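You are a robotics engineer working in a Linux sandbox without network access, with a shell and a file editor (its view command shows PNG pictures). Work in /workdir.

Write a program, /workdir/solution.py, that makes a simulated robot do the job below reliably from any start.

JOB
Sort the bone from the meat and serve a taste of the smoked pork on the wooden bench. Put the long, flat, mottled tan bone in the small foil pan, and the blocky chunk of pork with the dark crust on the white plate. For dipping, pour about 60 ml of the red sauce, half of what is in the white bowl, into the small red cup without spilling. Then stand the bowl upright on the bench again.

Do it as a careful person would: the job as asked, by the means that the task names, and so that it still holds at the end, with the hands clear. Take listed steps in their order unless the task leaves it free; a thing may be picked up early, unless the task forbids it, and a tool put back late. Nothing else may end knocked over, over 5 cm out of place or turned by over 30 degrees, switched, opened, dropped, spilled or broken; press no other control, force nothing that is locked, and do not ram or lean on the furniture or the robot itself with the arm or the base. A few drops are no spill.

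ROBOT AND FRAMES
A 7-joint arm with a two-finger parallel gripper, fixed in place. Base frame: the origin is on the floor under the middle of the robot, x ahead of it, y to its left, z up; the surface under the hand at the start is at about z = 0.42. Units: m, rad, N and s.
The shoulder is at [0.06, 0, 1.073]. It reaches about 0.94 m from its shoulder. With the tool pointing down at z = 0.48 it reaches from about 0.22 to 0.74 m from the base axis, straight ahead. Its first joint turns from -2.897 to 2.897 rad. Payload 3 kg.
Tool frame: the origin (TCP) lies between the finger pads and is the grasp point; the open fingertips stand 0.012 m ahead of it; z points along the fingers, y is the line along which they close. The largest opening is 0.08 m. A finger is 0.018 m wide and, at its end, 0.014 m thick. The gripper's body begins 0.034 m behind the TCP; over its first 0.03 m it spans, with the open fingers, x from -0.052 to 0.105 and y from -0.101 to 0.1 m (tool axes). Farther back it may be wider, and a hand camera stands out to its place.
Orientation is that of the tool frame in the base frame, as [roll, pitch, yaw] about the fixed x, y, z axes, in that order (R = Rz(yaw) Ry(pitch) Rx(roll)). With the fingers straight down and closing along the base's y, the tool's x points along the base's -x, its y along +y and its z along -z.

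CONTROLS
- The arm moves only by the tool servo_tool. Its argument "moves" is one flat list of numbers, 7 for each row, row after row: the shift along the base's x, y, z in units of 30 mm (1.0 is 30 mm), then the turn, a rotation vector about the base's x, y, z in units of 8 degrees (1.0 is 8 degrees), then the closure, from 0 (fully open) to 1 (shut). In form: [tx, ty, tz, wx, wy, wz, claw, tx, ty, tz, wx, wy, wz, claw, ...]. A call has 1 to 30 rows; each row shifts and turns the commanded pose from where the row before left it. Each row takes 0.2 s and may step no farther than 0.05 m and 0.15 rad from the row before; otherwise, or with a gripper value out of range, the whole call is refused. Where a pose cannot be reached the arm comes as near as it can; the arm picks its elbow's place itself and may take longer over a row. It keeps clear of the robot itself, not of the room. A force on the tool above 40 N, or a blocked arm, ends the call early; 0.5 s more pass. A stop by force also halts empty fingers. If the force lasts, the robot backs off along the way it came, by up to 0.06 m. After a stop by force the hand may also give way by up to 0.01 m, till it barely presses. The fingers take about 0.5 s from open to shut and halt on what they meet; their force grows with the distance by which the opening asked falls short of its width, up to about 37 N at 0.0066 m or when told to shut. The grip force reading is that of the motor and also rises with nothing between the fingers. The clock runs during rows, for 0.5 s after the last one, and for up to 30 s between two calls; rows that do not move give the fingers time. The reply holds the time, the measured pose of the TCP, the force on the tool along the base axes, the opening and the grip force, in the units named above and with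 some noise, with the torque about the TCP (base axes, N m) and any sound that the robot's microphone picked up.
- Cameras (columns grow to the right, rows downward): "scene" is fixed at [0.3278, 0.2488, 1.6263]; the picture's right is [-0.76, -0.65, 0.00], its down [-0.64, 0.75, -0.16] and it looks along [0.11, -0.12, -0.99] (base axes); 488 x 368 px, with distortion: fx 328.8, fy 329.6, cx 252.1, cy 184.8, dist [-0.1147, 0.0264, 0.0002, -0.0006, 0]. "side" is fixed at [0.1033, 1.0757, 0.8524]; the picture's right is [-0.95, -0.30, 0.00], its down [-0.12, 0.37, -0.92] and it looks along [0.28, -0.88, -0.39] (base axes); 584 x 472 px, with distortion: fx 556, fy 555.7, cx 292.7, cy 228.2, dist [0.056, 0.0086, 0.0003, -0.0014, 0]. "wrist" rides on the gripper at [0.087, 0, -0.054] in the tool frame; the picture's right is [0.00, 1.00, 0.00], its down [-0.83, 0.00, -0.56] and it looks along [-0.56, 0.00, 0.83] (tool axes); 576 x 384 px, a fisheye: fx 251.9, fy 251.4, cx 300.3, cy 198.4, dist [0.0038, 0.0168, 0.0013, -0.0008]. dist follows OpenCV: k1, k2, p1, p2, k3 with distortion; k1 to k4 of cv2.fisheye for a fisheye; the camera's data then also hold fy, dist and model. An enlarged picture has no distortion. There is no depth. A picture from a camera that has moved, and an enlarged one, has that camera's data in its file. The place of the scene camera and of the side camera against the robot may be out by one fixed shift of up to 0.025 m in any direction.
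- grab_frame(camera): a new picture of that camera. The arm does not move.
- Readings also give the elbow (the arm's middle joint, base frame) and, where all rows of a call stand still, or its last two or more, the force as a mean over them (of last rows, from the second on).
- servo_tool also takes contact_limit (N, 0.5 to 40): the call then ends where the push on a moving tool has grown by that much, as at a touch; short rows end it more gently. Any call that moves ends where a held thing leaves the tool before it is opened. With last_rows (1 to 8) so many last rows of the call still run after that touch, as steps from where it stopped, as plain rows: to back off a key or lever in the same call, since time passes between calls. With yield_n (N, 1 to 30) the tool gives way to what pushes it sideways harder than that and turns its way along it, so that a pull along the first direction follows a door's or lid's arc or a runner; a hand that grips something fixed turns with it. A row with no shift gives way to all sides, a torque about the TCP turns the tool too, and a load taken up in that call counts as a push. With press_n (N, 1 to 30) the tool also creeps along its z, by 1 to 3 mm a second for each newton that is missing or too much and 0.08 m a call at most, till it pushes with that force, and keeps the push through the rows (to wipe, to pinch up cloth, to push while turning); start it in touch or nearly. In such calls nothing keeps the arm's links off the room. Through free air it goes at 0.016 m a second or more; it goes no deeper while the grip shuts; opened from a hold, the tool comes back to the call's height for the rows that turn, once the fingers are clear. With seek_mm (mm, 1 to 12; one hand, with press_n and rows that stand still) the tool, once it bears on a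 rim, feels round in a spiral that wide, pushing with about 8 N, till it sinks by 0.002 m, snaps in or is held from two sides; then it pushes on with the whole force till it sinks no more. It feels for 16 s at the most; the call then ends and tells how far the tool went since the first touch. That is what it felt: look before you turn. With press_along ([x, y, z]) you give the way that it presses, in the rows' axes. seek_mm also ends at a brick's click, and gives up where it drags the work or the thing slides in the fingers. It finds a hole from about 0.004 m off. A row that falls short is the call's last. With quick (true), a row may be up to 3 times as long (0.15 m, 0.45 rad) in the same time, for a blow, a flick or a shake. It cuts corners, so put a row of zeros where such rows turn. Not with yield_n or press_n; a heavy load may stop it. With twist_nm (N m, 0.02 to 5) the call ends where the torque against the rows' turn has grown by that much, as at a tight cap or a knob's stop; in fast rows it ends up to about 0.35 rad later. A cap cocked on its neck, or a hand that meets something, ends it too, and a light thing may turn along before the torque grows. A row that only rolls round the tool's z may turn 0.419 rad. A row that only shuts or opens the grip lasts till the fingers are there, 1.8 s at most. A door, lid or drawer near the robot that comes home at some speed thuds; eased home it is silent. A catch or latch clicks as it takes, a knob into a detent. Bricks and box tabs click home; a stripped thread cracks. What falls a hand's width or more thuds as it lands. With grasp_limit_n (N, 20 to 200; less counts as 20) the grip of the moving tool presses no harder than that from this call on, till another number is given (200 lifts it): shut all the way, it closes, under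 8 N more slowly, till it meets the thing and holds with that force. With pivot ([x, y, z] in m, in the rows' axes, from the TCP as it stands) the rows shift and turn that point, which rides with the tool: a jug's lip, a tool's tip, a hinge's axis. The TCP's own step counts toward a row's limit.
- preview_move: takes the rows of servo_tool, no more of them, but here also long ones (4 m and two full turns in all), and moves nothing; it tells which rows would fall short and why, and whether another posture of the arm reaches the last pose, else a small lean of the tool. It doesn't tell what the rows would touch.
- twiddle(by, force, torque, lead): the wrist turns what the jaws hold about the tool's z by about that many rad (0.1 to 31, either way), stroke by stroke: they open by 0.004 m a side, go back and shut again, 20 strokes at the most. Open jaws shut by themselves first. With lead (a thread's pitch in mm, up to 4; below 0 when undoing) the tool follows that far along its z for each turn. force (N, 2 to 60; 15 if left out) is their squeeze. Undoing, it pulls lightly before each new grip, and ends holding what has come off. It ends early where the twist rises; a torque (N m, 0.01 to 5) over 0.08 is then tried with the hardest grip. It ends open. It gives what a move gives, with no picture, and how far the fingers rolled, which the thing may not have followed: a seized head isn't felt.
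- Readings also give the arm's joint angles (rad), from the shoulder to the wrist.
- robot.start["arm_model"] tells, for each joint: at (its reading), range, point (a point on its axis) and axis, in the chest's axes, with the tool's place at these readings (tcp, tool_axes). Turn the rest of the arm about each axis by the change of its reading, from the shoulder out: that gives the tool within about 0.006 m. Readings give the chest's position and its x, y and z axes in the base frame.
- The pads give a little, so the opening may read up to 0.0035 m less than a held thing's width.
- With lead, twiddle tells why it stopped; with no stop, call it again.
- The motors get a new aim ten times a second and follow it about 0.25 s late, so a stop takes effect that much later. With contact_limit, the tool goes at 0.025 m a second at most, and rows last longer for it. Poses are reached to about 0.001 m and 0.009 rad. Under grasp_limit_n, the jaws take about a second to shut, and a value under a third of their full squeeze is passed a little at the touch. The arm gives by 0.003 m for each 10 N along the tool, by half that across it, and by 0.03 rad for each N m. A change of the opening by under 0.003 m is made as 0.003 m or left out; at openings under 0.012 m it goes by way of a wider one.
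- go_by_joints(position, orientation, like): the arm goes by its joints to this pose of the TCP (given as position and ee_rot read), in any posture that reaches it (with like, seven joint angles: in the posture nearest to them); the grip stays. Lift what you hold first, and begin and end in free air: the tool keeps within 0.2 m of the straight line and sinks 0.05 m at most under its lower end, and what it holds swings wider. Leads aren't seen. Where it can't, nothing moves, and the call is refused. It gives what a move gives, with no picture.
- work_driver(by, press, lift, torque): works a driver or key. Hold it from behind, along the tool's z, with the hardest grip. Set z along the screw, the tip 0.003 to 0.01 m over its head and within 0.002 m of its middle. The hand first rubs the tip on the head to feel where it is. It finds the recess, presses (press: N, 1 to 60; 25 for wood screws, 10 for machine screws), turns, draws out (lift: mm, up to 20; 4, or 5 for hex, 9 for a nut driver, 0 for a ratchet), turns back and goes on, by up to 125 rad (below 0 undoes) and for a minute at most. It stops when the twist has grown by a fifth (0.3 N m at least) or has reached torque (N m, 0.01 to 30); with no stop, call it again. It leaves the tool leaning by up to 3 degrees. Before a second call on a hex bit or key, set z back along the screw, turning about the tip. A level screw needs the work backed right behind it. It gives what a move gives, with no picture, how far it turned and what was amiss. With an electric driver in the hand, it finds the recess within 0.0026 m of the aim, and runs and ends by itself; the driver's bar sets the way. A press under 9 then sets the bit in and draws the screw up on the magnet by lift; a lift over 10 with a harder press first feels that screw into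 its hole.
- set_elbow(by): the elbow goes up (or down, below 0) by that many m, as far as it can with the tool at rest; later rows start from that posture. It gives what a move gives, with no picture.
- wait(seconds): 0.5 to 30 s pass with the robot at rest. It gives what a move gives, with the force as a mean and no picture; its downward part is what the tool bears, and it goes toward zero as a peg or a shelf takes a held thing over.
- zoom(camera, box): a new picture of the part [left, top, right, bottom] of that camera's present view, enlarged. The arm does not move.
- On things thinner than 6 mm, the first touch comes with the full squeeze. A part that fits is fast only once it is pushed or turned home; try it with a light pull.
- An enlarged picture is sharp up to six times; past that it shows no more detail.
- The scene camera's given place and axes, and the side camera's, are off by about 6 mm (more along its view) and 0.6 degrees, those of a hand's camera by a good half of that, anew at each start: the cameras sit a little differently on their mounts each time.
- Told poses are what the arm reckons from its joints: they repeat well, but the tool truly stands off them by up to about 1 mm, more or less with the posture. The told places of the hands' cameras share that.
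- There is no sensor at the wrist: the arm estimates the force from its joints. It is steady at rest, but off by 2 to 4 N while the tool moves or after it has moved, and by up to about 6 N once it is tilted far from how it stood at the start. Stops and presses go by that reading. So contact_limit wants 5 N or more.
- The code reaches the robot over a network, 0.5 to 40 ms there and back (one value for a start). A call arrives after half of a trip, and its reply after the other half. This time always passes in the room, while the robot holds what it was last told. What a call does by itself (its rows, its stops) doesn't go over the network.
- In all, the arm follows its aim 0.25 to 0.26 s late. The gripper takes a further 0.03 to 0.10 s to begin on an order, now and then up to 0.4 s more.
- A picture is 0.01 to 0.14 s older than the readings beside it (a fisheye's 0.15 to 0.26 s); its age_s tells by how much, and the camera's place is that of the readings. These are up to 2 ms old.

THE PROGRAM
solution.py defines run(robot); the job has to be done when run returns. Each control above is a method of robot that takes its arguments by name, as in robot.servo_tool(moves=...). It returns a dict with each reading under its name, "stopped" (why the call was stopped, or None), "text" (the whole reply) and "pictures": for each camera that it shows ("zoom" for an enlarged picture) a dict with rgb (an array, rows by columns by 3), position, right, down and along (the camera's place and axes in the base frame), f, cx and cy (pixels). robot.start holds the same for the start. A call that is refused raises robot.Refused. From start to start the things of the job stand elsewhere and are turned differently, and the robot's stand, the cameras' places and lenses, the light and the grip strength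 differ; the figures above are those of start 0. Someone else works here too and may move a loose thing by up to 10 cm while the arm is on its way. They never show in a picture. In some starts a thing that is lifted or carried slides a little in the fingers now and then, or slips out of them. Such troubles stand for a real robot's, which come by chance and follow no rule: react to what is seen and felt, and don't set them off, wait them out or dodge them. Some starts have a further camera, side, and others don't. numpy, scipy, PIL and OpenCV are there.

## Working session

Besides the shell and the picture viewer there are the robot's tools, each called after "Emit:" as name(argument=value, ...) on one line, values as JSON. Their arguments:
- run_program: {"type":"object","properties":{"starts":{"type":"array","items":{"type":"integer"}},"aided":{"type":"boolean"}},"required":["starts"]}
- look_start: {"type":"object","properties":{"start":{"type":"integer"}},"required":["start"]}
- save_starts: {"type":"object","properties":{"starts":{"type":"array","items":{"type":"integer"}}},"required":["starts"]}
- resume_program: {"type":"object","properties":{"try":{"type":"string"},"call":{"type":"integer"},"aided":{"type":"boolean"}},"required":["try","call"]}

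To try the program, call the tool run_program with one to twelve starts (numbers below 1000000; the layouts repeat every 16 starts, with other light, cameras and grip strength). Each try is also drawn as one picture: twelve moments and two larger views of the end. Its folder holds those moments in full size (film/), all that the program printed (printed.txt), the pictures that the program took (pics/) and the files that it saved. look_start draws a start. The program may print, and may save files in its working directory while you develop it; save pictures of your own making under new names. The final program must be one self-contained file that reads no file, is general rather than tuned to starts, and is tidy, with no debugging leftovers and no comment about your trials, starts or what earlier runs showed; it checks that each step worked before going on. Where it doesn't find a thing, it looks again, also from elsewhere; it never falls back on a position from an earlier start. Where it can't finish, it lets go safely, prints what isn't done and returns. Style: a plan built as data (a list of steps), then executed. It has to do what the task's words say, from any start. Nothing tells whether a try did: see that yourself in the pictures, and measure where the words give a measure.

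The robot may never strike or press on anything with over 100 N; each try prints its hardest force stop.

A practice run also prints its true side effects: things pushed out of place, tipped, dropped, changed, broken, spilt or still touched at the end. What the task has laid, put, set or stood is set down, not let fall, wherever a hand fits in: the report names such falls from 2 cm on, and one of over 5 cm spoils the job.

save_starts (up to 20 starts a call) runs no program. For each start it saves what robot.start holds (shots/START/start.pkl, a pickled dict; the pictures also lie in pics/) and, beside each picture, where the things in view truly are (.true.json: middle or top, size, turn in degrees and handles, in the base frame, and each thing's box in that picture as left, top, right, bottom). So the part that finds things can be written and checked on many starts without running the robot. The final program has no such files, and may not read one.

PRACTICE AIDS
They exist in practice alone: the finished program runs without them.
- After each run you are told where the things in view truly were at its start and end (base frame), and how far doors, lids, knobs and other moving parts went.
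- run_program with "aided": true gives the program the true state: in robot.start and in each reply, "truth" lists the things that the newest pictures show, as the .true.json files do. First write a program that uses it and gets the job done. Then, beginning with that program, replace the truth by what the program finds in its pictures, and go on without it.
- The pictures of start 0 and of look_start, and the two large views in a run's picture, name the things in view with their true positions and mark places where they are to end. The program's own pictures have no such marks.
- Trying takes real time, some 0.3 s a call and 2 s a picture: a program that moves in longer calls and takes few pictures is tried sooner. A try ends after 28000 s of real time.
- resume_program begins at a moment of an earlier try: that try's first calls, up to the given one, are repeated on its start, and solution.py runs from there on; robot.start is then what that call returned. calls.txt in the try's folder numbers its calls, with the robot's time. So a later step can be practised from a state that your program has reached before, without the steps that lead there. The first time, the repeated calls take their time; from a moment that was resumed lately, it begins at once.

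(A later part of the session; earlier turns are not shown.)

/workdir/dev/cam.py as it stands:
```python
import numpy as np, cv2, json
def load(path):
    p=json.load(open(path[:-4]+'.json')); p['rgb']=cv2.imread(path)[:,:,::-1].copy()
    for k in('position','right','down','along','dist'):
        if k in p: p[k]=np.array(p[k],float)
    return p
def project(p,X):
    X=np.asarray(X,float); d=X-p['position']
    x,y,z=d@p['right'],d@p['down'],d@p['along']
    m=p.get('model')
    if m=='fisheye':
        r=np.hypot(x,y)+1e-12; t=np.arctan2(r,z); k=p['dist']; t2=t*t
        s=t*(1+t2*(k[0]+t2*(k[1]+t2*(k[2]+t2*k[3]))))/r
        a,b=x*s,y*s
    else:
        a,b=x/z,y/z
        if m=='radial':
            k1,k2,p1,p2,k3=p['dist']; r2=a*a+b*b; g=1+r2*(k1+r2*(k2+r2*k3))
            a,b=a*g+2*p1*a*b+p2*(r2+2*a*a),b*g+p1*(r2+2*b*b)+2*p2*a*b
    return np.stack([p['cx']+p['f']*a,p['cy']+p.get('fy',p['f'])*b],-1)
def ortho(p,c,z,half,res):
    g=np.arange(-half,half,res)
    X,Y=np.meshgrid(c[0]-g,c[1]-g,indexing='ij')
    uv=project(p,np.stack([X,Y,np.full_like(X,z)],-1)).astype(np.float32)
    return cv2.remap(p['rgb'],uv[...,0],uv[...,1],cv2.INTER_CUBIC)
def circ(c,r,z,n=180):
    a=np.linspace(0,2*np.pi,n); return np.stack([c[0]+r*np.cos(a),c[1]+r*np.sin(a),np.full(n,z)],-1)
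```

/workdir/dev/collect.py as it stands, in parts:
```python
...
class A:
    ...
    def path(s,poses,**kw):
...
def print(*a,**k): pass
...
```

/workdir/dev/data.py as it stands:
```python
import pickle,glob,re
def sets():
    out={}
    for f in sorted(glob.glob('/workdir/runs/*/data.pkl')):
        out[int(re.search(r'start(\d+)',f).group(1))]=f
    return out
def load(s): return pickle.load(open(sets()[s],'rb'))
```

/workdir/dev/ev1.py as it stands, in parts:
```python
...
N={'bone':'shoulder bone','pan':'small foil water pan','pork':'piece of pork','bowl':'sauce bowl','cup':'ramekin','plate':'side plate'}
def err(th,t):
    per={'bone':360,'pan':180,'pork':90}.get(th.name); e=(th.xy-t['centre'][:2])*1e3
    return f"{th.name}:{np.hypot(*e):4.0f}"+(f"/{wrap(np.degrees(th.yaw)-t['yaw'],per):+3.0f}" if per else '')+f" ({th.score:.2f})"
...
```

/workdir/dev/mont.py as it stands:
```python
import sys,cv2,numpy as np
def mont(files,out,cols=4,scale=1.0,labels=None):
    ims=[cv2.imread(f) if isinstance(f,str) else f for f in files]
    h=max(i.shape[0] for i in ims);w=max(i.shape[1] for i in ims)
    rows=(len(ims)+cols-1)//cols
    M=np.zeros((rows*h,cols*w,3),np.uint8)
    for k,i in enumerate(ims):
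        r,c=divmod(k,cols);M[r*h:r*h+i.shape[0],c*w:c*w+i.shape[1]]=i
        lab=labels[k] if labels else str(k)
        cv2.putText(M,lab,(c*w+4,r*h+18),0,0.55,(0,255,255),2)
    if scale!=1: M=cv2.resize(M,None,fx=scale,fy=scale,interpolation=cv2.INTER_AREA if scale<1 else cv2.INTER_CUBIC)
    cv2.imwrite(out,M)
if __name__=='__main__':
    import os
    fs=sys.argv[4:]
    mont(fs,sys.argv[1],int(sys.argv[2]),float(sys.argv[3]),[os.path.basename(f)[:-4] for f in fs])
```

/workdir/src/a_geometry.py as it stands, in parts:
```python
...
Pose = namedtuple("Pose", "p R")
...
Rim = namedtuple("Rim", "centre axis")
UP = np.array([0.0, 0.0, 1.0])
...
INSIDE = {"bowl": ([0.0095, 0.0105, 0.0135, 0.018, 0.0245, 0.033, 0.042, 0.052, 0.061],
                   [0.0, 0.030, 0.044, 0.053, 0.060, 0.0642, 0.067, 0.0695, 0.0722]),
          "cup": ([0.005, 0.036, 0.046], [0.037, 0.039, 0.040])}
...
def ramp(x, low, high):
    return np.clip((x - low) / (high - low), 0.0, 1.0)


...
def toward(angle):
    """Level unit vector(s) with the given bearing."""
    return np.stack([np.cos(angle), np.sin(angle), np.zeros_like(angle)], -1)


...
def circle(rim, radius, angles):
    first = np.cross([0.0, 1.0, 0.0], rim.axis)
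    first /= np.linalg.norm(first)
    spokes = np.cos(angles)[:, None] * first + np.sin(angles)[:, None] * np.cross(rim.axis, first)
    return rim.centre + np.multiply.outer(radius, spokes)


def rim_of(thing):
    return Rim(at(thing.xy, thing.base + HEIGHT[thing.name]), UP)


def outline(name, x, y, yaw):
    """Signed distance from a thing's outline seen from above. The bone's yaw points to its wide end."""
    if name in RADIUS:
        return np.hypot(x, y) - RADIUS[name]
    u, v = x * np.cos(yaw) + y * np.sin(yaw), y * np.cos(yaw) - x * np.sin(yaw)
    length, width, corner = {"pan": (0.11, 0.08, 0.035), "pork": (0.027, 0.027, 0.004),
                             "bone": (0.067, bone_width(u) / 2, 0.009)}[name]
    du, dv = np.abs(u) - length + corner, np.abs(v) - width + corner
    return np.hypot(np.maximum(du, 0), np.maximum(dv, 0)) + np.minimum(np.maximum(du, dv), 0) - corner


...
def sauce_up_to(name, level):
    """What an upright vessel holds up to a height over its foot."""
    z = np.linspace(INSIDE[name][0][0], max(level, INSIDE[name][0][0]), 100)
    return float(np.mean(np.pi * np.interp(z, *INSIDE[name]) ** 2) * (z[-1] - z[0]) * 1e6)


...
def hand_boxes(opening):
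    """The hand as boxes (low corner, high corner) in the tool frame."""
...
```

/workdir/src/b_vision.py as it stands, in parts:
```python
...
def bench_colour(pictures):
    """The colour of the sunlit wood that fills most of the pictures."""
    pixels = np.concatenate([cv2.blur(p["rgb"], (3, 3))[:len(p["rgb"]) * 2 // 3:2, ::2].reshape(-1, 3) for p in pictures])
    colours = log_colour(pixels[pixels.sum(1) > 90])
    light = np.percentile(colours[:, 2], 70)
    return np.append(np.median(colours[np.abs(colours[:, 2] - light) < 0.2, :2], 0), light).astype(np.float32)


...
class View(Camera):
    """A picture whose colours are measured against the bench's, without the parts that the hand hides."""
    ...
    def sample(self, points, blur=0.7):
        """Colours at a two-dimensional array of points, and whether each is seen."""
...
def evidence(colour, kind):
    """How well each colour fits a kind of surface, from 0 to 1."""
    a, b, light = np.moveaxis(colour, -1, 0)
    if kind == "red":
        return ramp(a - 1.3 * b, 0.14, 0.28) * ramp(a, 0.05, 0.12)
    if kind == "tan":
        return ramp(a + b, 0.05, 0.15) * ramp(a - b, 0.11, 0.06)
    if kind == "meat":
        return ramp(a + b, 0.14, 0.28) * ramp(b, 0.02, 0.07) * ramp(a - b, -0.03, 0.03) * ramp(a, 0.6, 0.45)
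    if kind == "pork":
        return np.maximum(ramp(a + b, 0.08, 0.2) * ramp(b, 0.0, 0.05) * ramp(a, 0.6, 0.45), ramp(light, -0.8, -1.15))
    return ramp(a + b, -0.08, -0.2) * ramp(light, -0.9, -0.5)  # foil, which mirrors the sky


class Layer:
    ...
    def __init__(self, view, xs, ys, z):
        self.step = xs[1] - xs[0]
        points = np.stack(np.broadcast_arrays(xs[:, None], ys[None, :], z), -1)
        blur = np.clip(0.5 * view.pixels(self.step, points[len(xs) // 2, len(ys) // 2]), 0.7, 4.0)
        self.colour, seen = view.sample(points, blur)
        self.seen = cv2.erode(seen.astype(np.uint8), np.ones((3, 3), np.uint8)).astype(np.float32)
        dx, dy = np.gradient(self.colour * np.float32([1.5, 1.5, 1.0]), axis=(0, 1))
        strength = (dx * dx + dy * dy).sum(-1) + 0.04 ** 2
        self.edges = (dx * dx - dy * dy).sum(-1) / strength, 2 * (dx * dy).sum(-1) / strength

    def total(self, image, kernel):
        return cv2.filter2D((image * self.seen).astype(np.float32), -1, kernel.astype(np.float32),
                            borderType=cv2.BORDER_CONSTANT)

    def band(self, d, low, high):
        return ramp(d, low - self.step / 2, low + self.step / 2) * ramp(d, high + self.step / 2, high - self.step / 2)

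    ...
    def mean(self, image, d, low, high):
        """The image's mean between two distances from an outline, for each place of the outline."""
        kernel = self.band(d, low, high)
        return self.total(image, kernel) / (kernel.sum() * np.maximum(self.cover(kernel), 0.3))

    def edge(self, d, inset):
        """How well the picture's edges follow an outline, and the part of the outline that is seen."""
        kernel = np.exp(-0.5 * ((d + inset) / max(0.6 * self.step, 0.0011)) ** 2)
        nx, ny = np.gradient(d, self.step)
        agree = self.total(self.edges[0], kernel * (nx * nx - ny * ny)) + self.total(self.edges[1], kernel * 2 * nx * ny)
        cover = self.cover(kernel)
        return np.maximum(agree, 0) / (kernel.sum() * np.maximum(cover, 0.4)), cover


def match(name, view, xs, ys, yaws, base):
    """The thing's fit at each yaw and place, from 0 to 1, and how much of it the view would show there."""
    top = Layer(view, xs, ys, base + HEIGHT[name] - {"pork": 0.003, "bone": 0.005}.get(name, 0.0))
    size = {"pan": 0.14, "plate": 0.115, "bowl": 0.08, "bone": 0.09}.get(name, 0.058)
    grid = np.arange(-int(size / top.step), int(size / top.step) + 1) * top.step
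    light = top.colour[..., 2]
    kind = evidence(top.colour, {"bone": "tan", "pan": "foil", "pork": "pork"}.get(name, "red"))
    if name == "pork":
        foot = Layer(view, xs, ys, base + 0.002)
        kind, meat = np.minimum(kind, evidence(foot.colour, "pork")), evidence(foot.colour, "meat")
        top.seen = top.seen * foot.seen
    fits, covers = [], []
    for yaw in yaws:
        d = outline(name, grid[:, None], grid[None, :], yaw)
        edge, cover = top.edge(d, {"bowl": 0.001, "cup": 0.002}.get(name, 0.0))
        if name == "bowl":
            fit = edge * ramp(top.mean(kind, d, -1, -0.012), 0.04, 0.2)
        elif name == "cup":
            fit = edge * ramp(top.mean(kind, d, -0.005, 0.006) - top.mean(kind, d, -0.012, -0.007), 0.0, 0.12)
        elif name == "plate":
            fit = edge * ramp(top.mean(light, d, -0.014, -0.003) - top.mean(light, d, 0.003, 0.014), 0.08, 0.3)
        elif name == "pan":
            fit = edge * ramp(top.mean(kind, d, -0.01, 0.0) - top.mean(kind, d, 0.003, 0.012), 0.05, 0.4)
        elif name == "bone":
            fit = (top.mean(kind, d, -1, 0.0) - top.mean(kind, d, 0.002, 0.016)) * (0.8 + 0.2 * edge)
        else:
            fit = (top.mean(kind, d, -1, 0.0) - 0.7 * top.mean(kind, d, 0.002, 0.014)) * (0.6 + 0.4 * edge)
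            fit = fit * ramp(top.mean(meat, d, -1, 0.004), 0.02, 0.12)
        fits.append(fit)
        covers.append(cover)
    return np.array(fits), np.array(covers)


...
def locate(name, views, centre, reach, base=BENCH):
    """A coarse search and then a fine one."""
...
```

View /workdir/view/a.png

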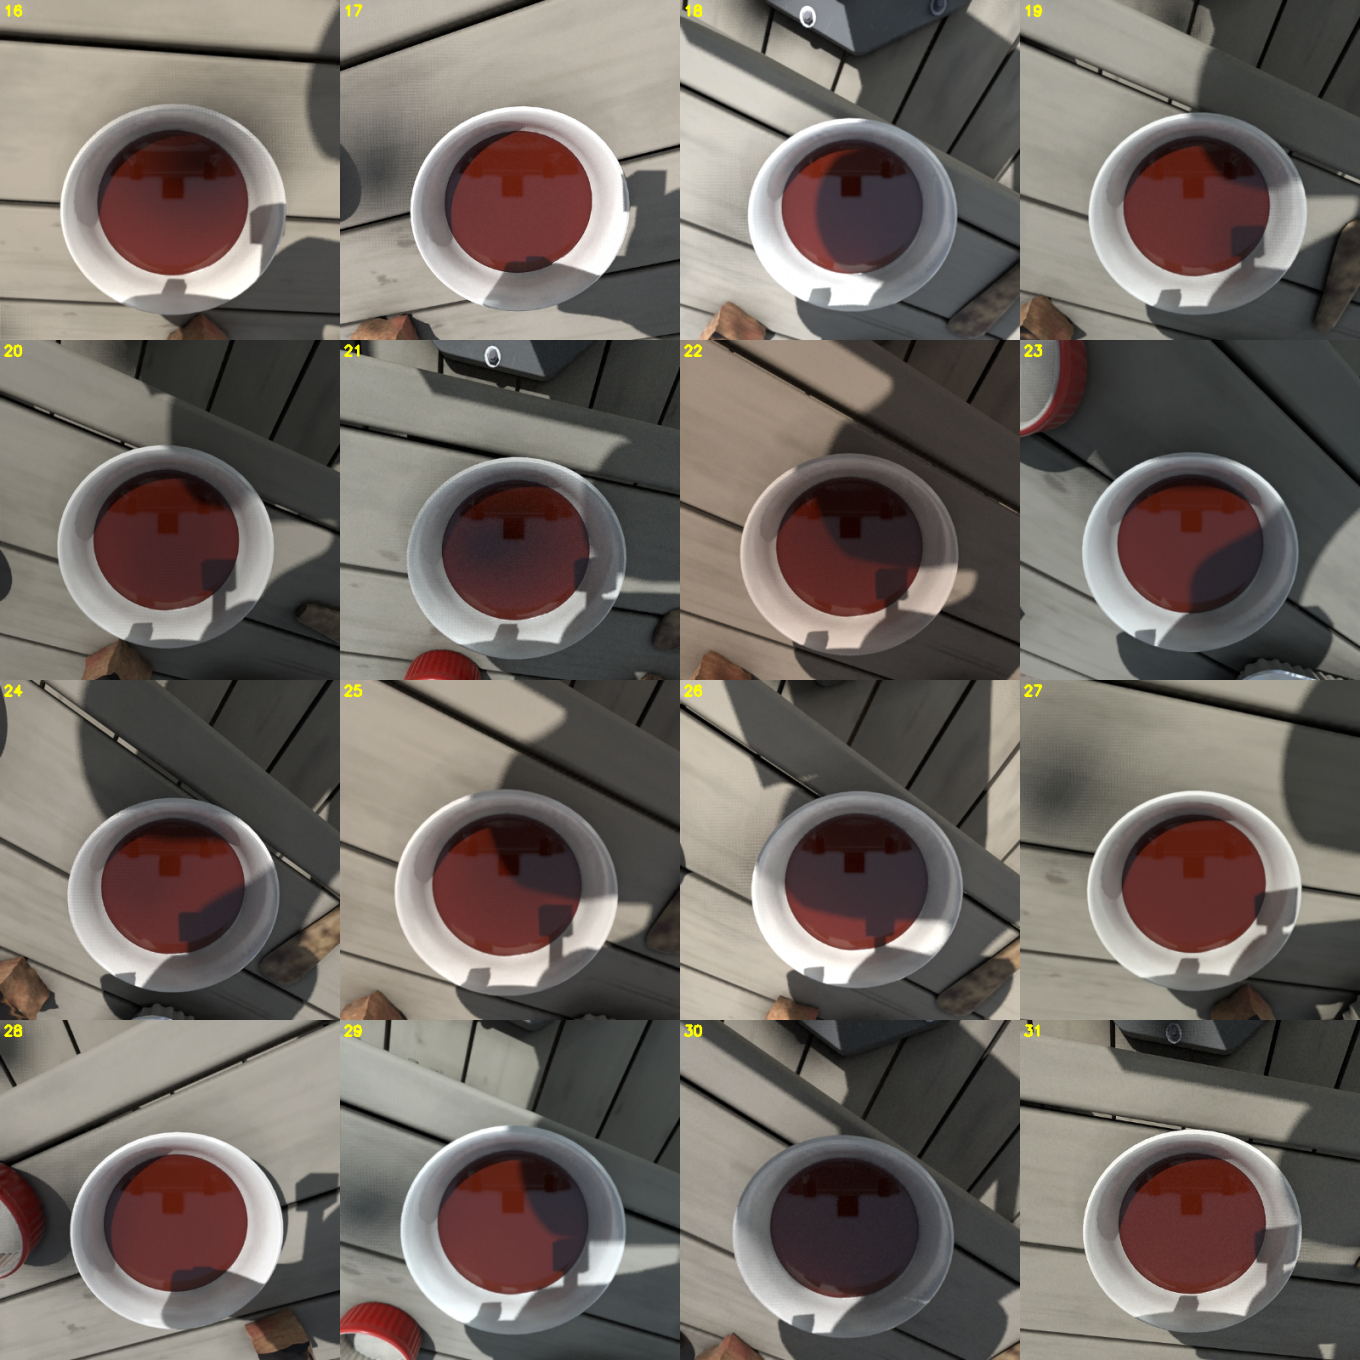

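```bash
cd /workdir && cat > /tmp/r.py <<'E'
import sys;sys.path.insert(0,'dev')
import data,numpy as np,cv2
from mont import mont
exec(open('src/a_geometry.py').read()+open('src/b_vision.py').read())
ANG=np.linspace(0,2*np.pi,120,endpoint=False)
def trace(view,rim,radius,reach,feat,step=0.0002,blur=1.0):
    off=np.arange(-reach,reach+1e-9,step)
    pts=circle(rim,radius+off,ANG)
    col,seen=view.sample(pts,blur)
    g=feat(np.gradient(cv2.GaussianBlur(col,(1,0),sigmaX=0.01,sigmaY=1.5) if 0 else col,axis=0))*seen
    k=np.argmax(g,0); n=np.arange(len(ANG))
    return pts[k,n], g[k,n]
def onplane(view,pts,z):
    d=pts-view.position; return view.position+d*((z-view.position[2])/d[:,2])[:,None]
ims=[]
for s in range(16,32):
    D=data.load(s); white=bench_colour([d[1] for d in D[1:4]])
    d=[d for d in D if d[0]=='sauce bowl'][0]
    v=View(d[1],white); t=d[2]['sauce bowl']
    b=locate('bowl',[v],np.array(t['centre']),(.03,.03)); rim=rim_of(b)
    # outer rim
    for reach in (.004,.002):
        P,w=trace(v,rim,.075,reach,lambda g:-g[...,2])
        f=least_squares(lambda x: (np.linalg.norm(onplane(v,P,x[2])[:,:2]-x[:2],axis=1)-.075),rim.centre,loss='cauchy',f_scale=.0003)
        rim=Rim(f.x,UP)
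    r1=np.median(np.abs(f.fun))
    sr=Rim(rim.centre-[0,0,.036],UP)
    P,w=trace(v,sr,.06,.008,lambda g:g[...,2])
    g=least_squares(lambda x: (np.linalg.norm(onplane(v,P,x[2])[:,:2]-x[:2],axis=1)-x[3]),list(sr.centre)+[.06],loss='cauchy',f_scale=.0003) if 0 else \
      least_squares(lambda x: (np.linalg.norm(onplane(v,P,x[0])[:,:2]-rim.centre[:2],axis=1)-x[1]),[sr.centre[2],.06],loss='cauchy',f_scale=.0003)
    lev=g.x[0]-rim.centre[2]+.061
    h=least_squares(lambda x: (np.linalg.norm(onplane(v,P,x[0]+rim.centre[2]-.061)[:,:2]-rim.centre[:2],axis=1)-np.interp(x[0],*INSIDE['bowl'])),[.025],loss='cauchy',f_scale=.0003)
    print(s,np.round((rim.centre-np.array(t['centre'][:2]+[.481]))*1e3,1),'res %.2f'%(r1*1e3),'level %.1f r %.1f res %.2f'%(lev*1e3,g.x[1]*1e3,np.median(np.abs(g.fun))*1e3),'constr %.1f  %.0f ml'%(h.x[0]*1e3,sauce_up_to('bowl',h.x[0])))
E
python3 /tmp/r.py
```

```text
16 [-3.8  1.5  4.8] res 0.30 level 23.7 r 59.2 res 0.11 constr 23.8  104 ml
17 [-1.9  6.8 -1.2] res 0.04 level 25.6 r 58.7 res 0.10 constr 23.9  106 ml
18 [ 1.3  3.  -6.4] res 0.11 level 25.1 r 58.6 res 0.10 constr 23.7  104 ml
19 [-3.   4.4  1.4] res 0.03 level 25.2 r 58.6 res 0.11 constr 23.7  104 ml
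20 [-5.1 -1.1 -3.5] res 0.03 level 25.4 r 58.7 res 0.11 constr 23.8  104 ml
21 [0.5 2.8 2.8] res 0.02 level 25.6 r 58.7 res 0.11 constr 23.9  106 ml
22 [-0.5 -1.   1.8] res 0.17 level 25.6 r 58.6 res 0.12 constr 23.7  104 ml
23 [ 0.3  0.1 -3.5] res 0.18 level 24.8 r 58.8 res 0.17 constr 23.8  104 ml
24 [ 1.   4.5 -7. ] res 0.13 level 25.0 r 58.8 res 0.18 constr 23.8  104 ml
25 [-1.5 -4.1  4.8] res 0.09 level 25.1 r 58.6 res 0.11 constr 23.7  103 ml
26 [-2.9  5.5 -4.1] res 0.65 level 30.1 r 55.9 res 0.38 constr 24.0  107 ml
27 [-1.7  2.1 -2.9] res 0.03 level 25.3 r 58.5 res 0.12 constr 23.7  103 ml
28 [ 0.2  3.6 -5. ] res 0.22 level 24.6 r 58.8 res 0.14 constr 23.7  104 ml
29 [-4.3  0.1  3.8] res 0.17 level 25.2 r 58.6 res 0.13 constr 23.7  104 ml
30 [ 4.  -4.1  2.6] res 0.16 level 25.0 r 58.9 res 0.14 constr 23.8  105 ml
31 [-2.9  0.8 -0.3] res 0.16 level 25.2 r 58.8 res 0.13 constr 23.9  105 ml
```

```bash
cd /workdir && cat > /tmp/m.py <<'E'
import sys;sys.path.insert(0,'dev')
import data,numpy as np,cv2
from mont import mont
for tag,out in (('piece of pork','a'),('piece of pork low','b')):
  ims=[];L=[]
  for s in range(16,32):
    D=data.load(s)
    d=[d for d in D if d[0]==tag][0]
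    ims.append(cv2.resize(d[1]['rgb'][:,:,::-1],(400,400)));L.append(str(s))
  mont(ims,f'view/{out}.png',4,0.85,L)
E
python3 /tmp/m.py
```

```text
(no output)
```

View /workdir/view/a.png

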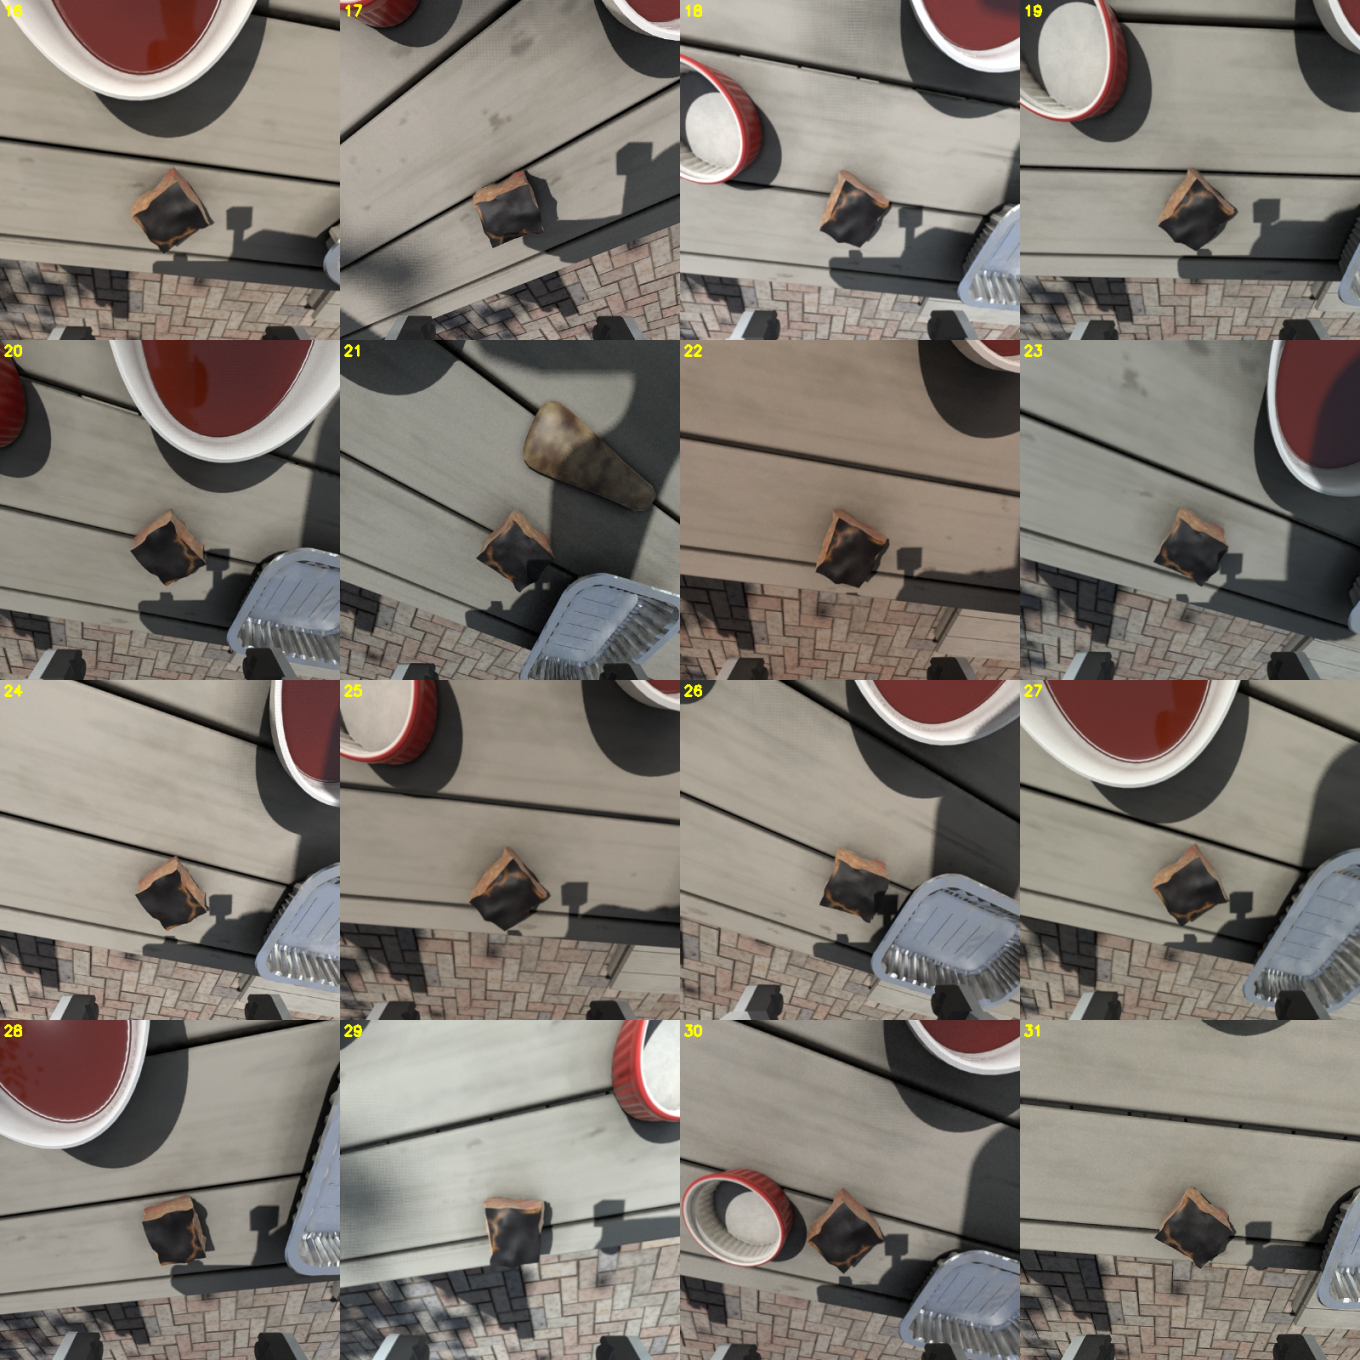

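View /workdir/view/b.png

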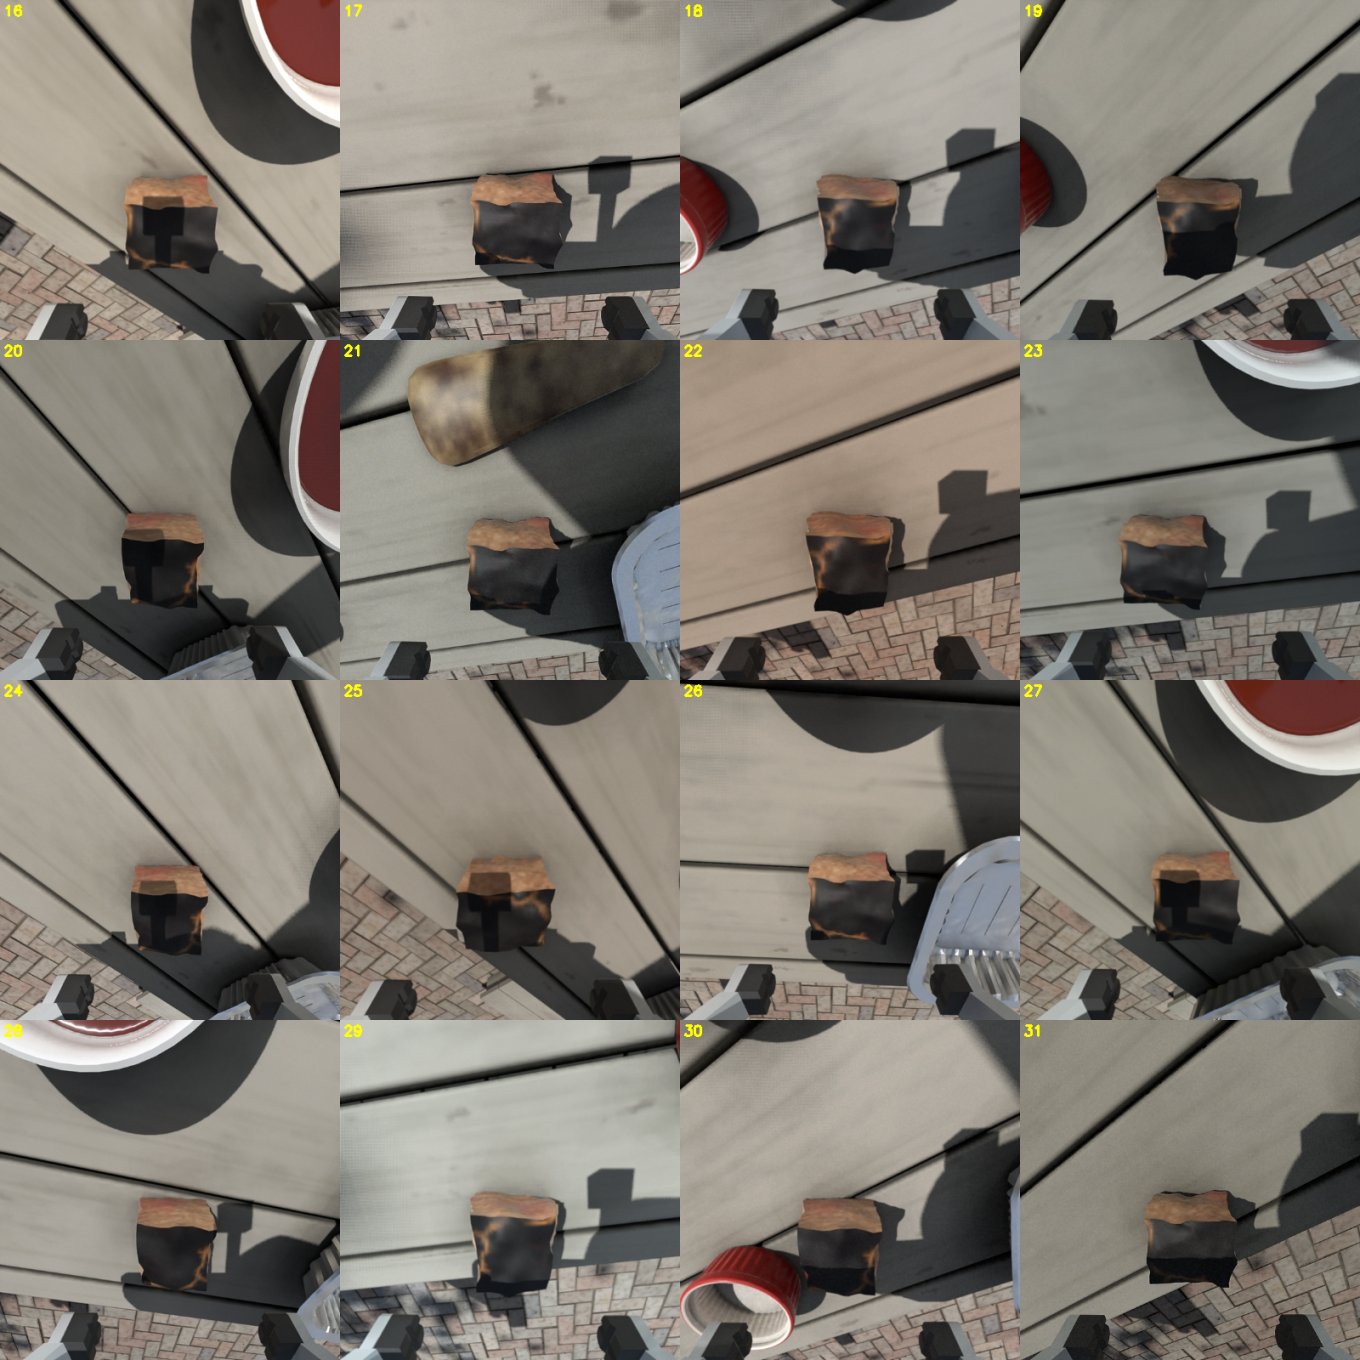

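```bash
cd /workdir && cat > /tmp/m.py <<'E'
import sys;sys.path.insert(0,'dev')
import data,numpy as np,cv2
from mont import mont
from cam import project
ims=[];L=[]
for s in (16,17,18,19,20,21,22,24,25,28,29,31):
    D=data.load(s)
    d=[d for d in D if d[0]=='piece of pork low'][0]; t=d[2]['piece of pork']; print(s,t)
    p=d[1]; im=p['rgb'][:,:,::-1].copy(); c=np.array(t['centre']); y=np.radians(t['yaw']); a=np.array([np.cos(y),np.sin(y),0]); b=np.array([-a[1],a[0],0])
    im=cv2.resize(im,None,fx=2,fy=2,interpolation=cv2.INTER_CUBIC)
    for z in (.42,.474):
        q=np.array([[*(c+.027*(i*a+j*b))[:2],z] for i,j in((1,1),(1,-1),(-1,-1),(-1,1))])
        cv2.polylines(im,[(project(p,q)*2).astype(np.int32)],True,(0,255,0),1)
    u=(project(p,c)*2).astype(int); ims.append(im[max(0,u[1]-200):u[1]+200,u[0]-200:u[0]+200]);L.append(str(s))
mont(ims,f'view/a.png',4,0.85,L)
E
python3 /tmp/m.py
```

```text
16 {'name': 'piece of pork', 'centre': [0.59, 0.064, 0.447], 'size': [0.055, 0.055, 0.054], 'yaw': -133.0, 'tilt': 0, 'foot_top_z': [0.42, 0.474]}
17 {'name': 'piece of pork', 'centre': [0.574, -0.279, 0.447], 'size': [0.055, 0.055, 0.054], 'yaw': 174.0, 'tilt': 0, 'foot_top_z': [0.42, 0.474]}
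18 {'name': 'piece of pork', 'centre': [0.552, 0.071, 0.447], 'size': [0.055, 0.055, 0.054], 'yaw': 69.0, 'tilt': 0, 'foot_top_z': [0.42, 0.474]}
19 {'name': 'piece of pork', 'centre': [0.63, 0.021, 0.447], 'size': [0.055, 0.055, 0.054], 'yaw': 51.0, 'tilt': 0, 'foot_top_z': [0.42, 0.474]}
20 {'name': 'piece of pork', 'centre': [0.545, -0.289, 0.447], 'size': [0.055, 0.055, 0.054], 'yaw': -82.0, 'tilt': 0, 'foot_top_z': [0.42, 0.474]}
21 {'name': 'piece of pork', 'centre': [0.545, 0.265, 0.447], 'size': [0.055, 0.055, 0.054], 'yaw': 168.0, 'tilt': 0, 'foot_top_z': [0.42, 0.474]}
22 {'name': 'piece of pork', 'centre': [0.623, 0.082, 0.447], 'size': [0.055, 0.055, 0.054], 'yaw': 73.0, 'tilt': 0, 'foot_top_z': [0.42, 0.474]}
24 {'name': 'piece of pork', 'centre': [0.629, 0.144, 0.447], 'size': [0.055, 0.055, 0.054], 'yaw': -42.0, 'tilt': 0, 'foot_top_z': [0.42, 0.474]}
25 {'name': 'piece of pork', 'centre': [0.623, 0.056, 0.447], 'size': [0.055, 0.055, 0.054], 'yaw': 49.0, 'tilt': 0, 'foot_top_z': [0.42, 0.474]}
28 {'name': 'piece of pork', 'centre': [0.629, -0.08, 0.447], 'size': [0.055, 0.055, 0.054], 'yaw': -79.0, 'tilt': 0, 'foot_top_z': [0.42, 0.474]}
29 {'name': 'piece of pork', 'centre': [0.696, -0.115, 0.447], 'size': [0.055, 0.055, 0.054], 'yaw': 82.0, 'tilt': 0, 'foot_top_z': [0.42, 0.474]}
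31 {'name': 'piece of pork', 'centre': [0.641, 0.053, 0.447], 'size': [0.055, 0.055, 0.054], 'yaw': 149.0, 'tilt': 0, 'foot_top_z': [0.42, 0.474]}
```

View /workdir/view/a.png

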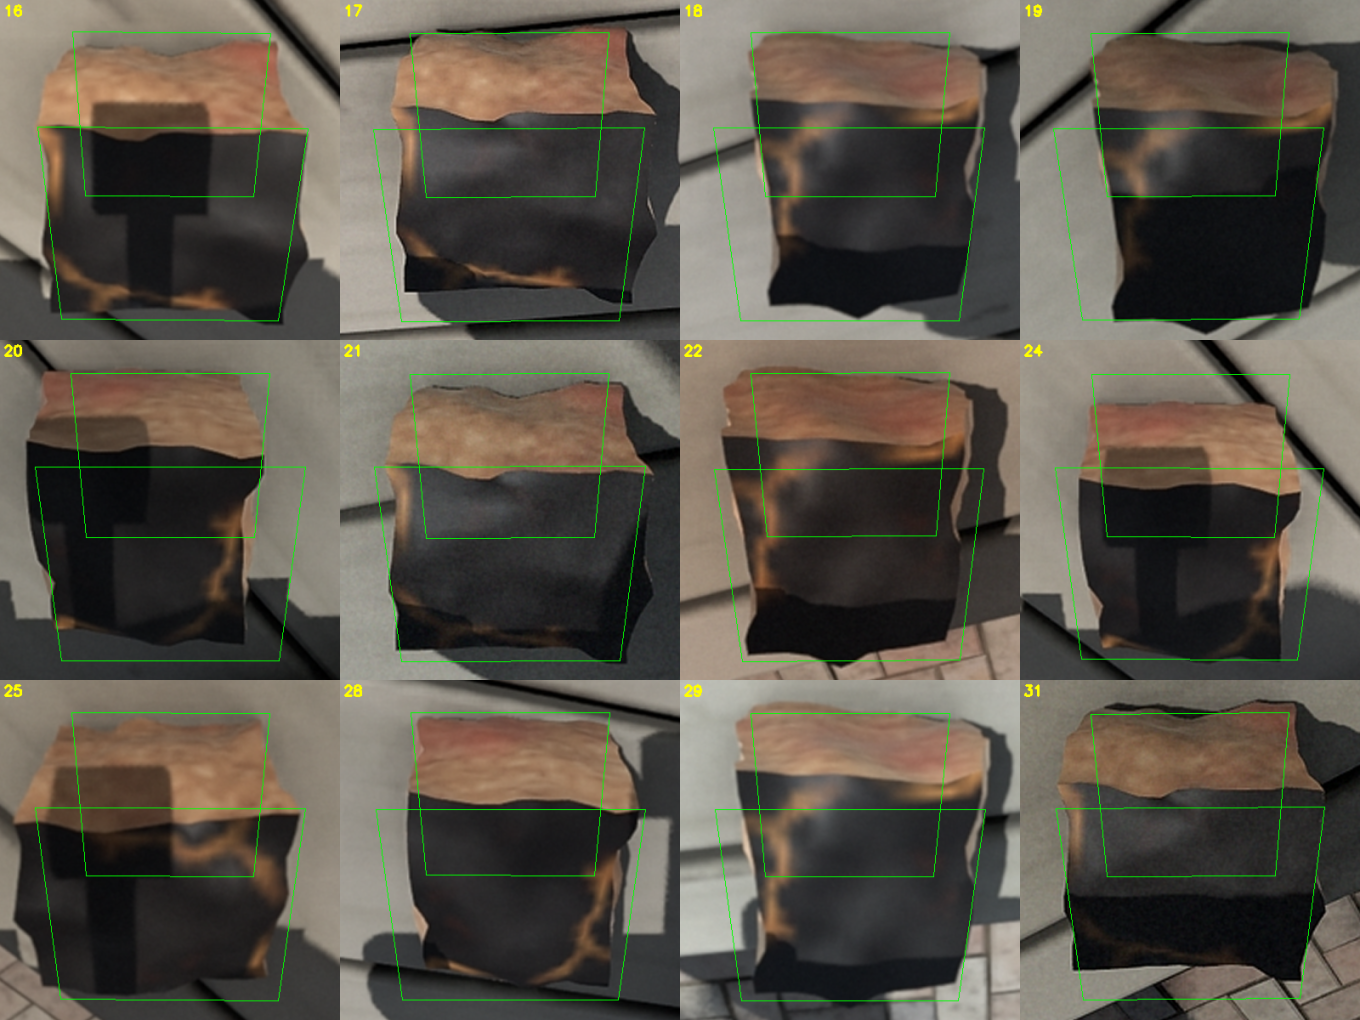

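```bash
cd /workdir && cat > /tmp/c.py <<'E'
import sys;sys.path.insert(0,'dev')
import data,numpy as np,cv2
exec(open('src/a_geometry.py').read()+open('src/b_vision.py').read())
for s in range(16,32):
    D=data.load(s); white=bench_colour([d[1] for d in D[1:4]])
    d=[d for d in D if d[0]=='piece of pork low'][0]; t=d[2]['piece of pork']; v=View(d[1],white)
    c=np.array(t['centre']); u=v.position-c; u[2]=0; u/=np.linalg.norm(u); w=np.cross(UP,u)
    g=np.linspace(-1,1,15)
    side=c+u*.025+g[:,None,None]*w*.013+g[None,:,None]*UP*.01-UP*.004
    top=c+UP*.022+g[:,None,None]*w*.015+g[None,:,None]*u*.013
    d2=[d for d in D if d[0]=='shoulder bone low'][0]; t2=d2[2]['shoulder bone']; v2=View(d2[1],white); c2=np.array(t2['centre']); y=np.radians(t2['yaw'])
    bone=c2+UP*.004+g[:,None,None]*toward(y)*.05+g[None,:,None]*toward(y+1.57)*.006
    f=lambda v,p: ' '.join('%5.2f/%5.2f/%5.2f'%tuple(np.percentile(x,[10,50,90])) for x in (lambda c:(c[...,0]+c[...,1],c[...,0]-c[...,1],c[...,2]))(v.sample(p,1.5)[0]))
    print(s,'side',f(v,side),'| top',f(v,top),'| bone',f(v2,bone))
E
python3 /tmp/c.py
```

```text
16 side  0.33/ 0.41/ 0.46  0.03/ 0.05/ 0.06 -0.33/-0.26/-0.15 | top -0.14/-0.04/ 0.01  0.06/ 0.09/ 0.12 -1.87/-1.55/-1.03 | bone  0.19/ 0.21/ 0.26 -0.02/ 0.00/ 0.04 -1.06/-0.92/-0.79
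17 side  0.38/ 0.43/ 0.46  0.02/ 0.04/ 0.08 -0.36/-0.20/-0.08 | top -0.02/-0.00/ 0.02  0.05/ 0.08/ 0.11 -1.41/-1.16/-0.93 | bone  0.18/ 0.21/ 0.25 -0.04/-0.01/ 0.04 -1.23/-0.97/-0.79
18 side  0.32/ 0.40/ 0.44  0.06/ 0.12/ 0.17 -0.63/-0.58/-0.45 | top -0.19/-0.01/ 0.27  0.06/ 0.09/ 0.12 -2.02/-1.35/-1.05 | bone  0.16/ 0.18/ 0.22 -0.02/ 0.01/ 0.03 -1.09/-0.99/-0.86
19 side  0.33/ 0.39/ 0.43  0.07/ 0.11/ 0.14 -0.73/-0.60/-0.49 | top -0.19/-0.16/ 0.32  0.05/ 0.08/ 0.11 -1.94/-1.85/-1.07 | bone  0.19/ 0.21/ 0.24 -0.04/-0.00/ 0.05 -1.22/-0.99/-0.86
20 side  0.36/ 0.39/ 0.43  0.04/ 0.05/ 0.07 -0.57/-0.19/-0.14 | top -0.12/-0.01/ 0.47  0.05/ 0.09/ 0.11 -1.75/-1.26/-0.91 | bone  0.17/ 0.19/ 0.22 -0.03/-0.00/ 0.04 -1.09/-0.94/-0.82
21 side  0.29/ 0.39/ 0.45  0.02/ 0.04/ 0.06 -0.40/-0.35/-0.18 | top -0.03/-0.00/ 0.02  0.05/ 0.07/ 0.11 -1.30/-1.08/-0.83 | bone  0.19/ 0.21/ 0.32 -0.05/-0.01/ 0.04 -1.15/-0.96/-0.17
22 side  0.32/ 0.39/ 0.45  0.05/ 0.13/ 0.21 -0.41/-0.38/-0.24 | top -0.02/ 0.01/ 0.05  0.07/ 0.09/ 0.12 -1.35/-1.17/-0.97 | bone  0.20/ 0.32/ 0.37 -0.06/-0.03/ 0.04 -1.07/-0.30/-0.11
23 side -0.04/ 0.04/ 0.41 -0.01/ 0.04/ 0.06 -0.81/-0.30/-0.11 | top  0.00/ 0.00/ 0.08 -0.01/ 0.00/ 0.01 -0.72/-0.01/ 0.01 | bone  0.17/ 0.20/ 0.32 -0.05/-0.01/ 0.04 -1.10/-0.96/-0.24
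24 side  0.20/ 0.45/ 0.54  0.04/ 0.14/ 0.27 -0.52/-0.46/-0.32 | top -0.18/-0.03/ 0.02  0.07/ 0.10/ 0.13 -1.99/-1.57/-1.29 | bone  0.18/ 0.21/ 0.34 -0.05/-0.01/ 0.04 -1.24/-1.07/-0.28
25 side  0.37/ 0.41/ 0.47  0.02/ 0.04/ 0.06 -0.52/-0.29/-0.21 | top -0.15/ 0.00/ 0.08  0.06/ 0.09/ 0.12 -2.03/-1.36/-0.95 | bone  0.19/ 0.21/ 0.25 -0.02/ 0.00/ 0.06 -1.18/-1.00/-0.88
26 side  0.37/ 0.42/ 0.45  0.01/ 0.04/ 0.08 -0.25/-0.16/-0.05 | top -0.02/-0.00/ 0.39  0.05/ 0.08/ 0.11 -1.47/-1.20/-0.92 | bone  0.17/ 0.20/ 0.29 -0.05/ 0.01/ 0.04 -1.10/-1.00/-0.15
27 side  0.40/ 0.45/ 0.47  0.02/ 0.04/ 0.08 -0.84/-0.25/-0.15 | top -0.15/-0.03/ 0.07  0.05/ 0.08/ 0.11 -1.96/-1.66/-1.18 | bone  0.19/ 0.21/ 0.26 -0.03/-0.00/ 0.05 -1.12/-0.91/-0.76
28 side  0.41/ 0.45/ 0.52  0.03/ 0.05/ 0.23 -0.31/-0.20/-0.12 | top -0.03/-0.00/ 0.04  0.07/ 0.09/ 0.13 -1.44/-1.19/-1.06 | bone  0.23/ 0.27/ 0.34 -0.06/-0.03/ 0.02 -1.14/-0.88/-0.14
29 side  0.32/ 0.38/ 0.43  0.03/ 0.10/ 0.19 -0.37/-0.31/-0.19 | top -0.02/-0.01/ 0.06  0.06/ 0.08/ 0.10 -1.30/-1.17/-1.00 | bone  0.18/ 0.20/ 0.31 -0.05/-0.01/ 0.03 -1.01/-0.80/-0.26
30 side  0.38/ 0.40/ 0.47  0.03/ 0.05/ 0.19 -0.51/-0.44/-0.27 | top -0.17/-0.01/ 0.37  0.05/ 0.10/ 0.14 -1.83/-1.36/-1.03 | bone  0.18/ 0.33/ 0.38 -0.06/-0.03/ 0.05 -1.17/-0.38/-0.17
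31 side  0.39/ 0.45/ 0.48  0.02/ 0.04/ 0.09 -0.53/-0.42/-0.29 | top -0.23/-0.08/ 0.01  0.04/ 0.08/ 0.14 -2.09/-1.91/-1.07 | bone  0.18/ 0.21/ 0.24 -0.04/-0.00/ 0.04 -1.08/-0.91/-0.80
```

```bash
cd /workdir && python3 - <<'E'
import re
s=open('src/b_vision.py').read()
s=s.replace('''        return ramp(a + b, 0.14, 0.28) * ramp(b, 0.02, 0.07) * ramp(a - b, -0.03, 0.03) * ramp(a, 0.6, 0.45)
    if kind == "pork":
        return np.maximum(ramp(a + b, 0.08, 0.2) * ramp(b, 0.0, 0.05) * ramp(a, 0.6, 0.45), ramp(light, -0.8, -1.15))
''','''        return ramp(a + b, 0.16, 0.3) * ramp(b, 0.02, 0.07) * ramp(a - b, -0.015, 0.025) * ramp(a, 0.6, 0.45)
    if kind == "pork":
        return np.maximum(evidence(colour, "meat"), ramp(light, -0.55, -0.95) * (0.5 + 0.5 * ramp(a - b, 0.04, 0.08)))
''')
s=s.replace('''        self.colour, seen = view.sample(points, blur)
''','''        self.colour, seen = view.sample(points, blur)
        self.bearing = np.arctan2(view.position[1] - points[..., 1], view.position[0] - points[..., 0])
''')
s=s.replace('''    def edge(self, d, inset):''','''    def drop(self, image, d):
        """By how much the image falls outward across the side of an outline that faces the camera."""
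        inner, outer = self.band(d, -0.007, 0.0), self.band(d, 0.0, 0.007)
        kernel = np.pi * (inner / inner.sum() - outer / outer.sum())
        nx, ny = np.gradient(d, self.step)
        return self.total(image * np.cos(self.bearing), kernel * nx) + self.total(image * np.sin(self.bearing), kernel * ny)

    def edge(self, d, inset):''')
s=s.replace('''{"pork": 0.003, "bone": 0.005}''','''{"pork": 0.006, "bone": 0.005}''')
s=s.replace('''        kind, meat = np.minimum(kind, evidence(foot.colour, "pork")), evidence(foot.colour, "meat")
        top.seen = top.seen * foot.seen
''','''        kind = np.minimum(kind, evidence(foot.colour, "pork"))
        top_meat, foot_meat = evidence(top.colour, "meat"), evidence(foot.colour, "meat")
''')
s=s.replace('''            fit = (top.mean(kind, d, -1, 0.0) - 0.7 * top.mean(kind, d, 0.002, 0.014)) * (0.6 + 0.4 * edge)
            fit = fit * ramp(top.mean(meat, d, -1, 0.004), 0.02, 0.12)
''','''            body = top.mean(kind, d, -1, 0.0) - 0.7 * top.mean(kind, d, 0.002, 0.014)
            faces = np.maximum(foot.drop(foot_meat, d) - top.drop(top_meat, d), 0) / 2
            fit = np.maximum(body, 0) * (0.2 + faces) * (0.8 + 0.4 * edge) * ramp(foot.mean(foot_meat, d, -1, 0.0), 0.02, 0.1)
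''')
open('src/b_vision.py','w').write(s)
s=open('src/a_geometry.py').read()
s=s.replace('"pork": (0.027, 0.027, 0.004)','"pork": (0.025, 0.025, 0.004)')
open('src/a_geometry.py','w').write(s)
E
cat > dev/ev2.py <<'E'
import sys,time;sys.path.insert(0,'dev')
from ev1 import *
for s in map(int,sys.argv[1:]) if sys.argv[1:] else range(16,32):
    D=data.load(s); white=bench_colour([d[1] for d in D[1:4]])
    V=lambda d: View(d[1],white,tool=Pose(np.array(d[3]['p']),Rotation.from_euler('xyz',d[3]['e'])),boxes=hand_boxes(.08))
    o=[err(locate('pork',[V(d) for d in D[1:4]],(.45,0),(.4,.7)),D[3][2][N['pork']])]
    for d in D[4:]:
        if 'pork' in d[0]:
            t=d[2][N['pork']]; o.append(err(locate('pork',[V(d)],np.array(t['centre'])+[.02,-.03,0],(.13,.13)),t))
    for d in D[4:]:
        if 'bone' in d[0]:
            t=d[2][N['bone']]; o.append('false %.2f'%locate('pork',[V(d)],np.array(t['centre']),(.04,.04)).score)
    print(s,*o)
E
python3 dev/ev2.py
```

```text
16 pork:   8/ -3 (0.59) pork:   1/ -1 (0.56) pork:   5/ -3 (0.62) false 0.07 false 0.06
17 pork:   4/ -2 (0.66) pork:   3/ -2 (0.28) pork:   6/ +0 (0.45) false 0.06 false 0.07
18 pork:   4/ -1 (0.38) pork:   2/ -5 (0.42) pork:   5/ -5 (0.44) false 0.03 false 0.05
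19 pork:   5/ -1 (0.39) pork:   6/ +1 (0.30) pork:   6/ -3 (0.39) false 0.06 false 0.07
20 pork:   4/ -2 (0.44) pork:   4/ -2 (0.62) pork:   7/ -2 (0.73) false 0.05 false 0.03
21 pork:   3/ -4 (0.46) pork:   3/ -2 (0.52) pork:   3/ -2 (0.39) false 0.06 false 0.05
22 pork:   2/ -5 (0.41) pork:   1/ -7 (0.38) pork:   3/ -5 (0.45) false 0.03 false 0.06
23 pork:   9/ -3 (0.48) pork:   3/ -3 (0.52) pork:  41/ -1 (0.47) false 0.07 false 0.09
24 pork:   5/ -4 (0.30) pork:   5/ -2 (0.67) pork:   6/ -2 (0.68) false 0.03 false 0.07
25 pork:   4/ +1 (0.38) pork:   1/ +1 (0.34) pork:   1/ -1 (0.33) false 0.06 false 0.06
26 pork:   9/ +0 (0.39) pork:   6/ -2 (0.39) pork:   4/ +0 (0.41) false 0.04 false 0.07
27 pork:   7/ -1 (0.55) pork:   4/ -1 (0.52) pork:   5/ +1 (0.52) false 0.05 false 0.05
28 pork:   5/ -1 (0.52) pork:   4/ -3 (0.70) pork:   1/ -3 (0.75) false 0.06 false 0.08
29 pork:   1/ -4 (0.40) pork:   5/ -6 (0.39) pork:   6/ -8 (0.45) false 0.05 false 0.04
30 pork:   9/ -3 (0.54) pork:   7/ -1 (0.72) pork:   8/ -1 (0.58) false 0.02 false 0.03
31 pork:   5/ +1 (0.49) pork:   6/ -3 (0.53) pork:   4/ -1 (0.44) false 0.05 false 0.05
```

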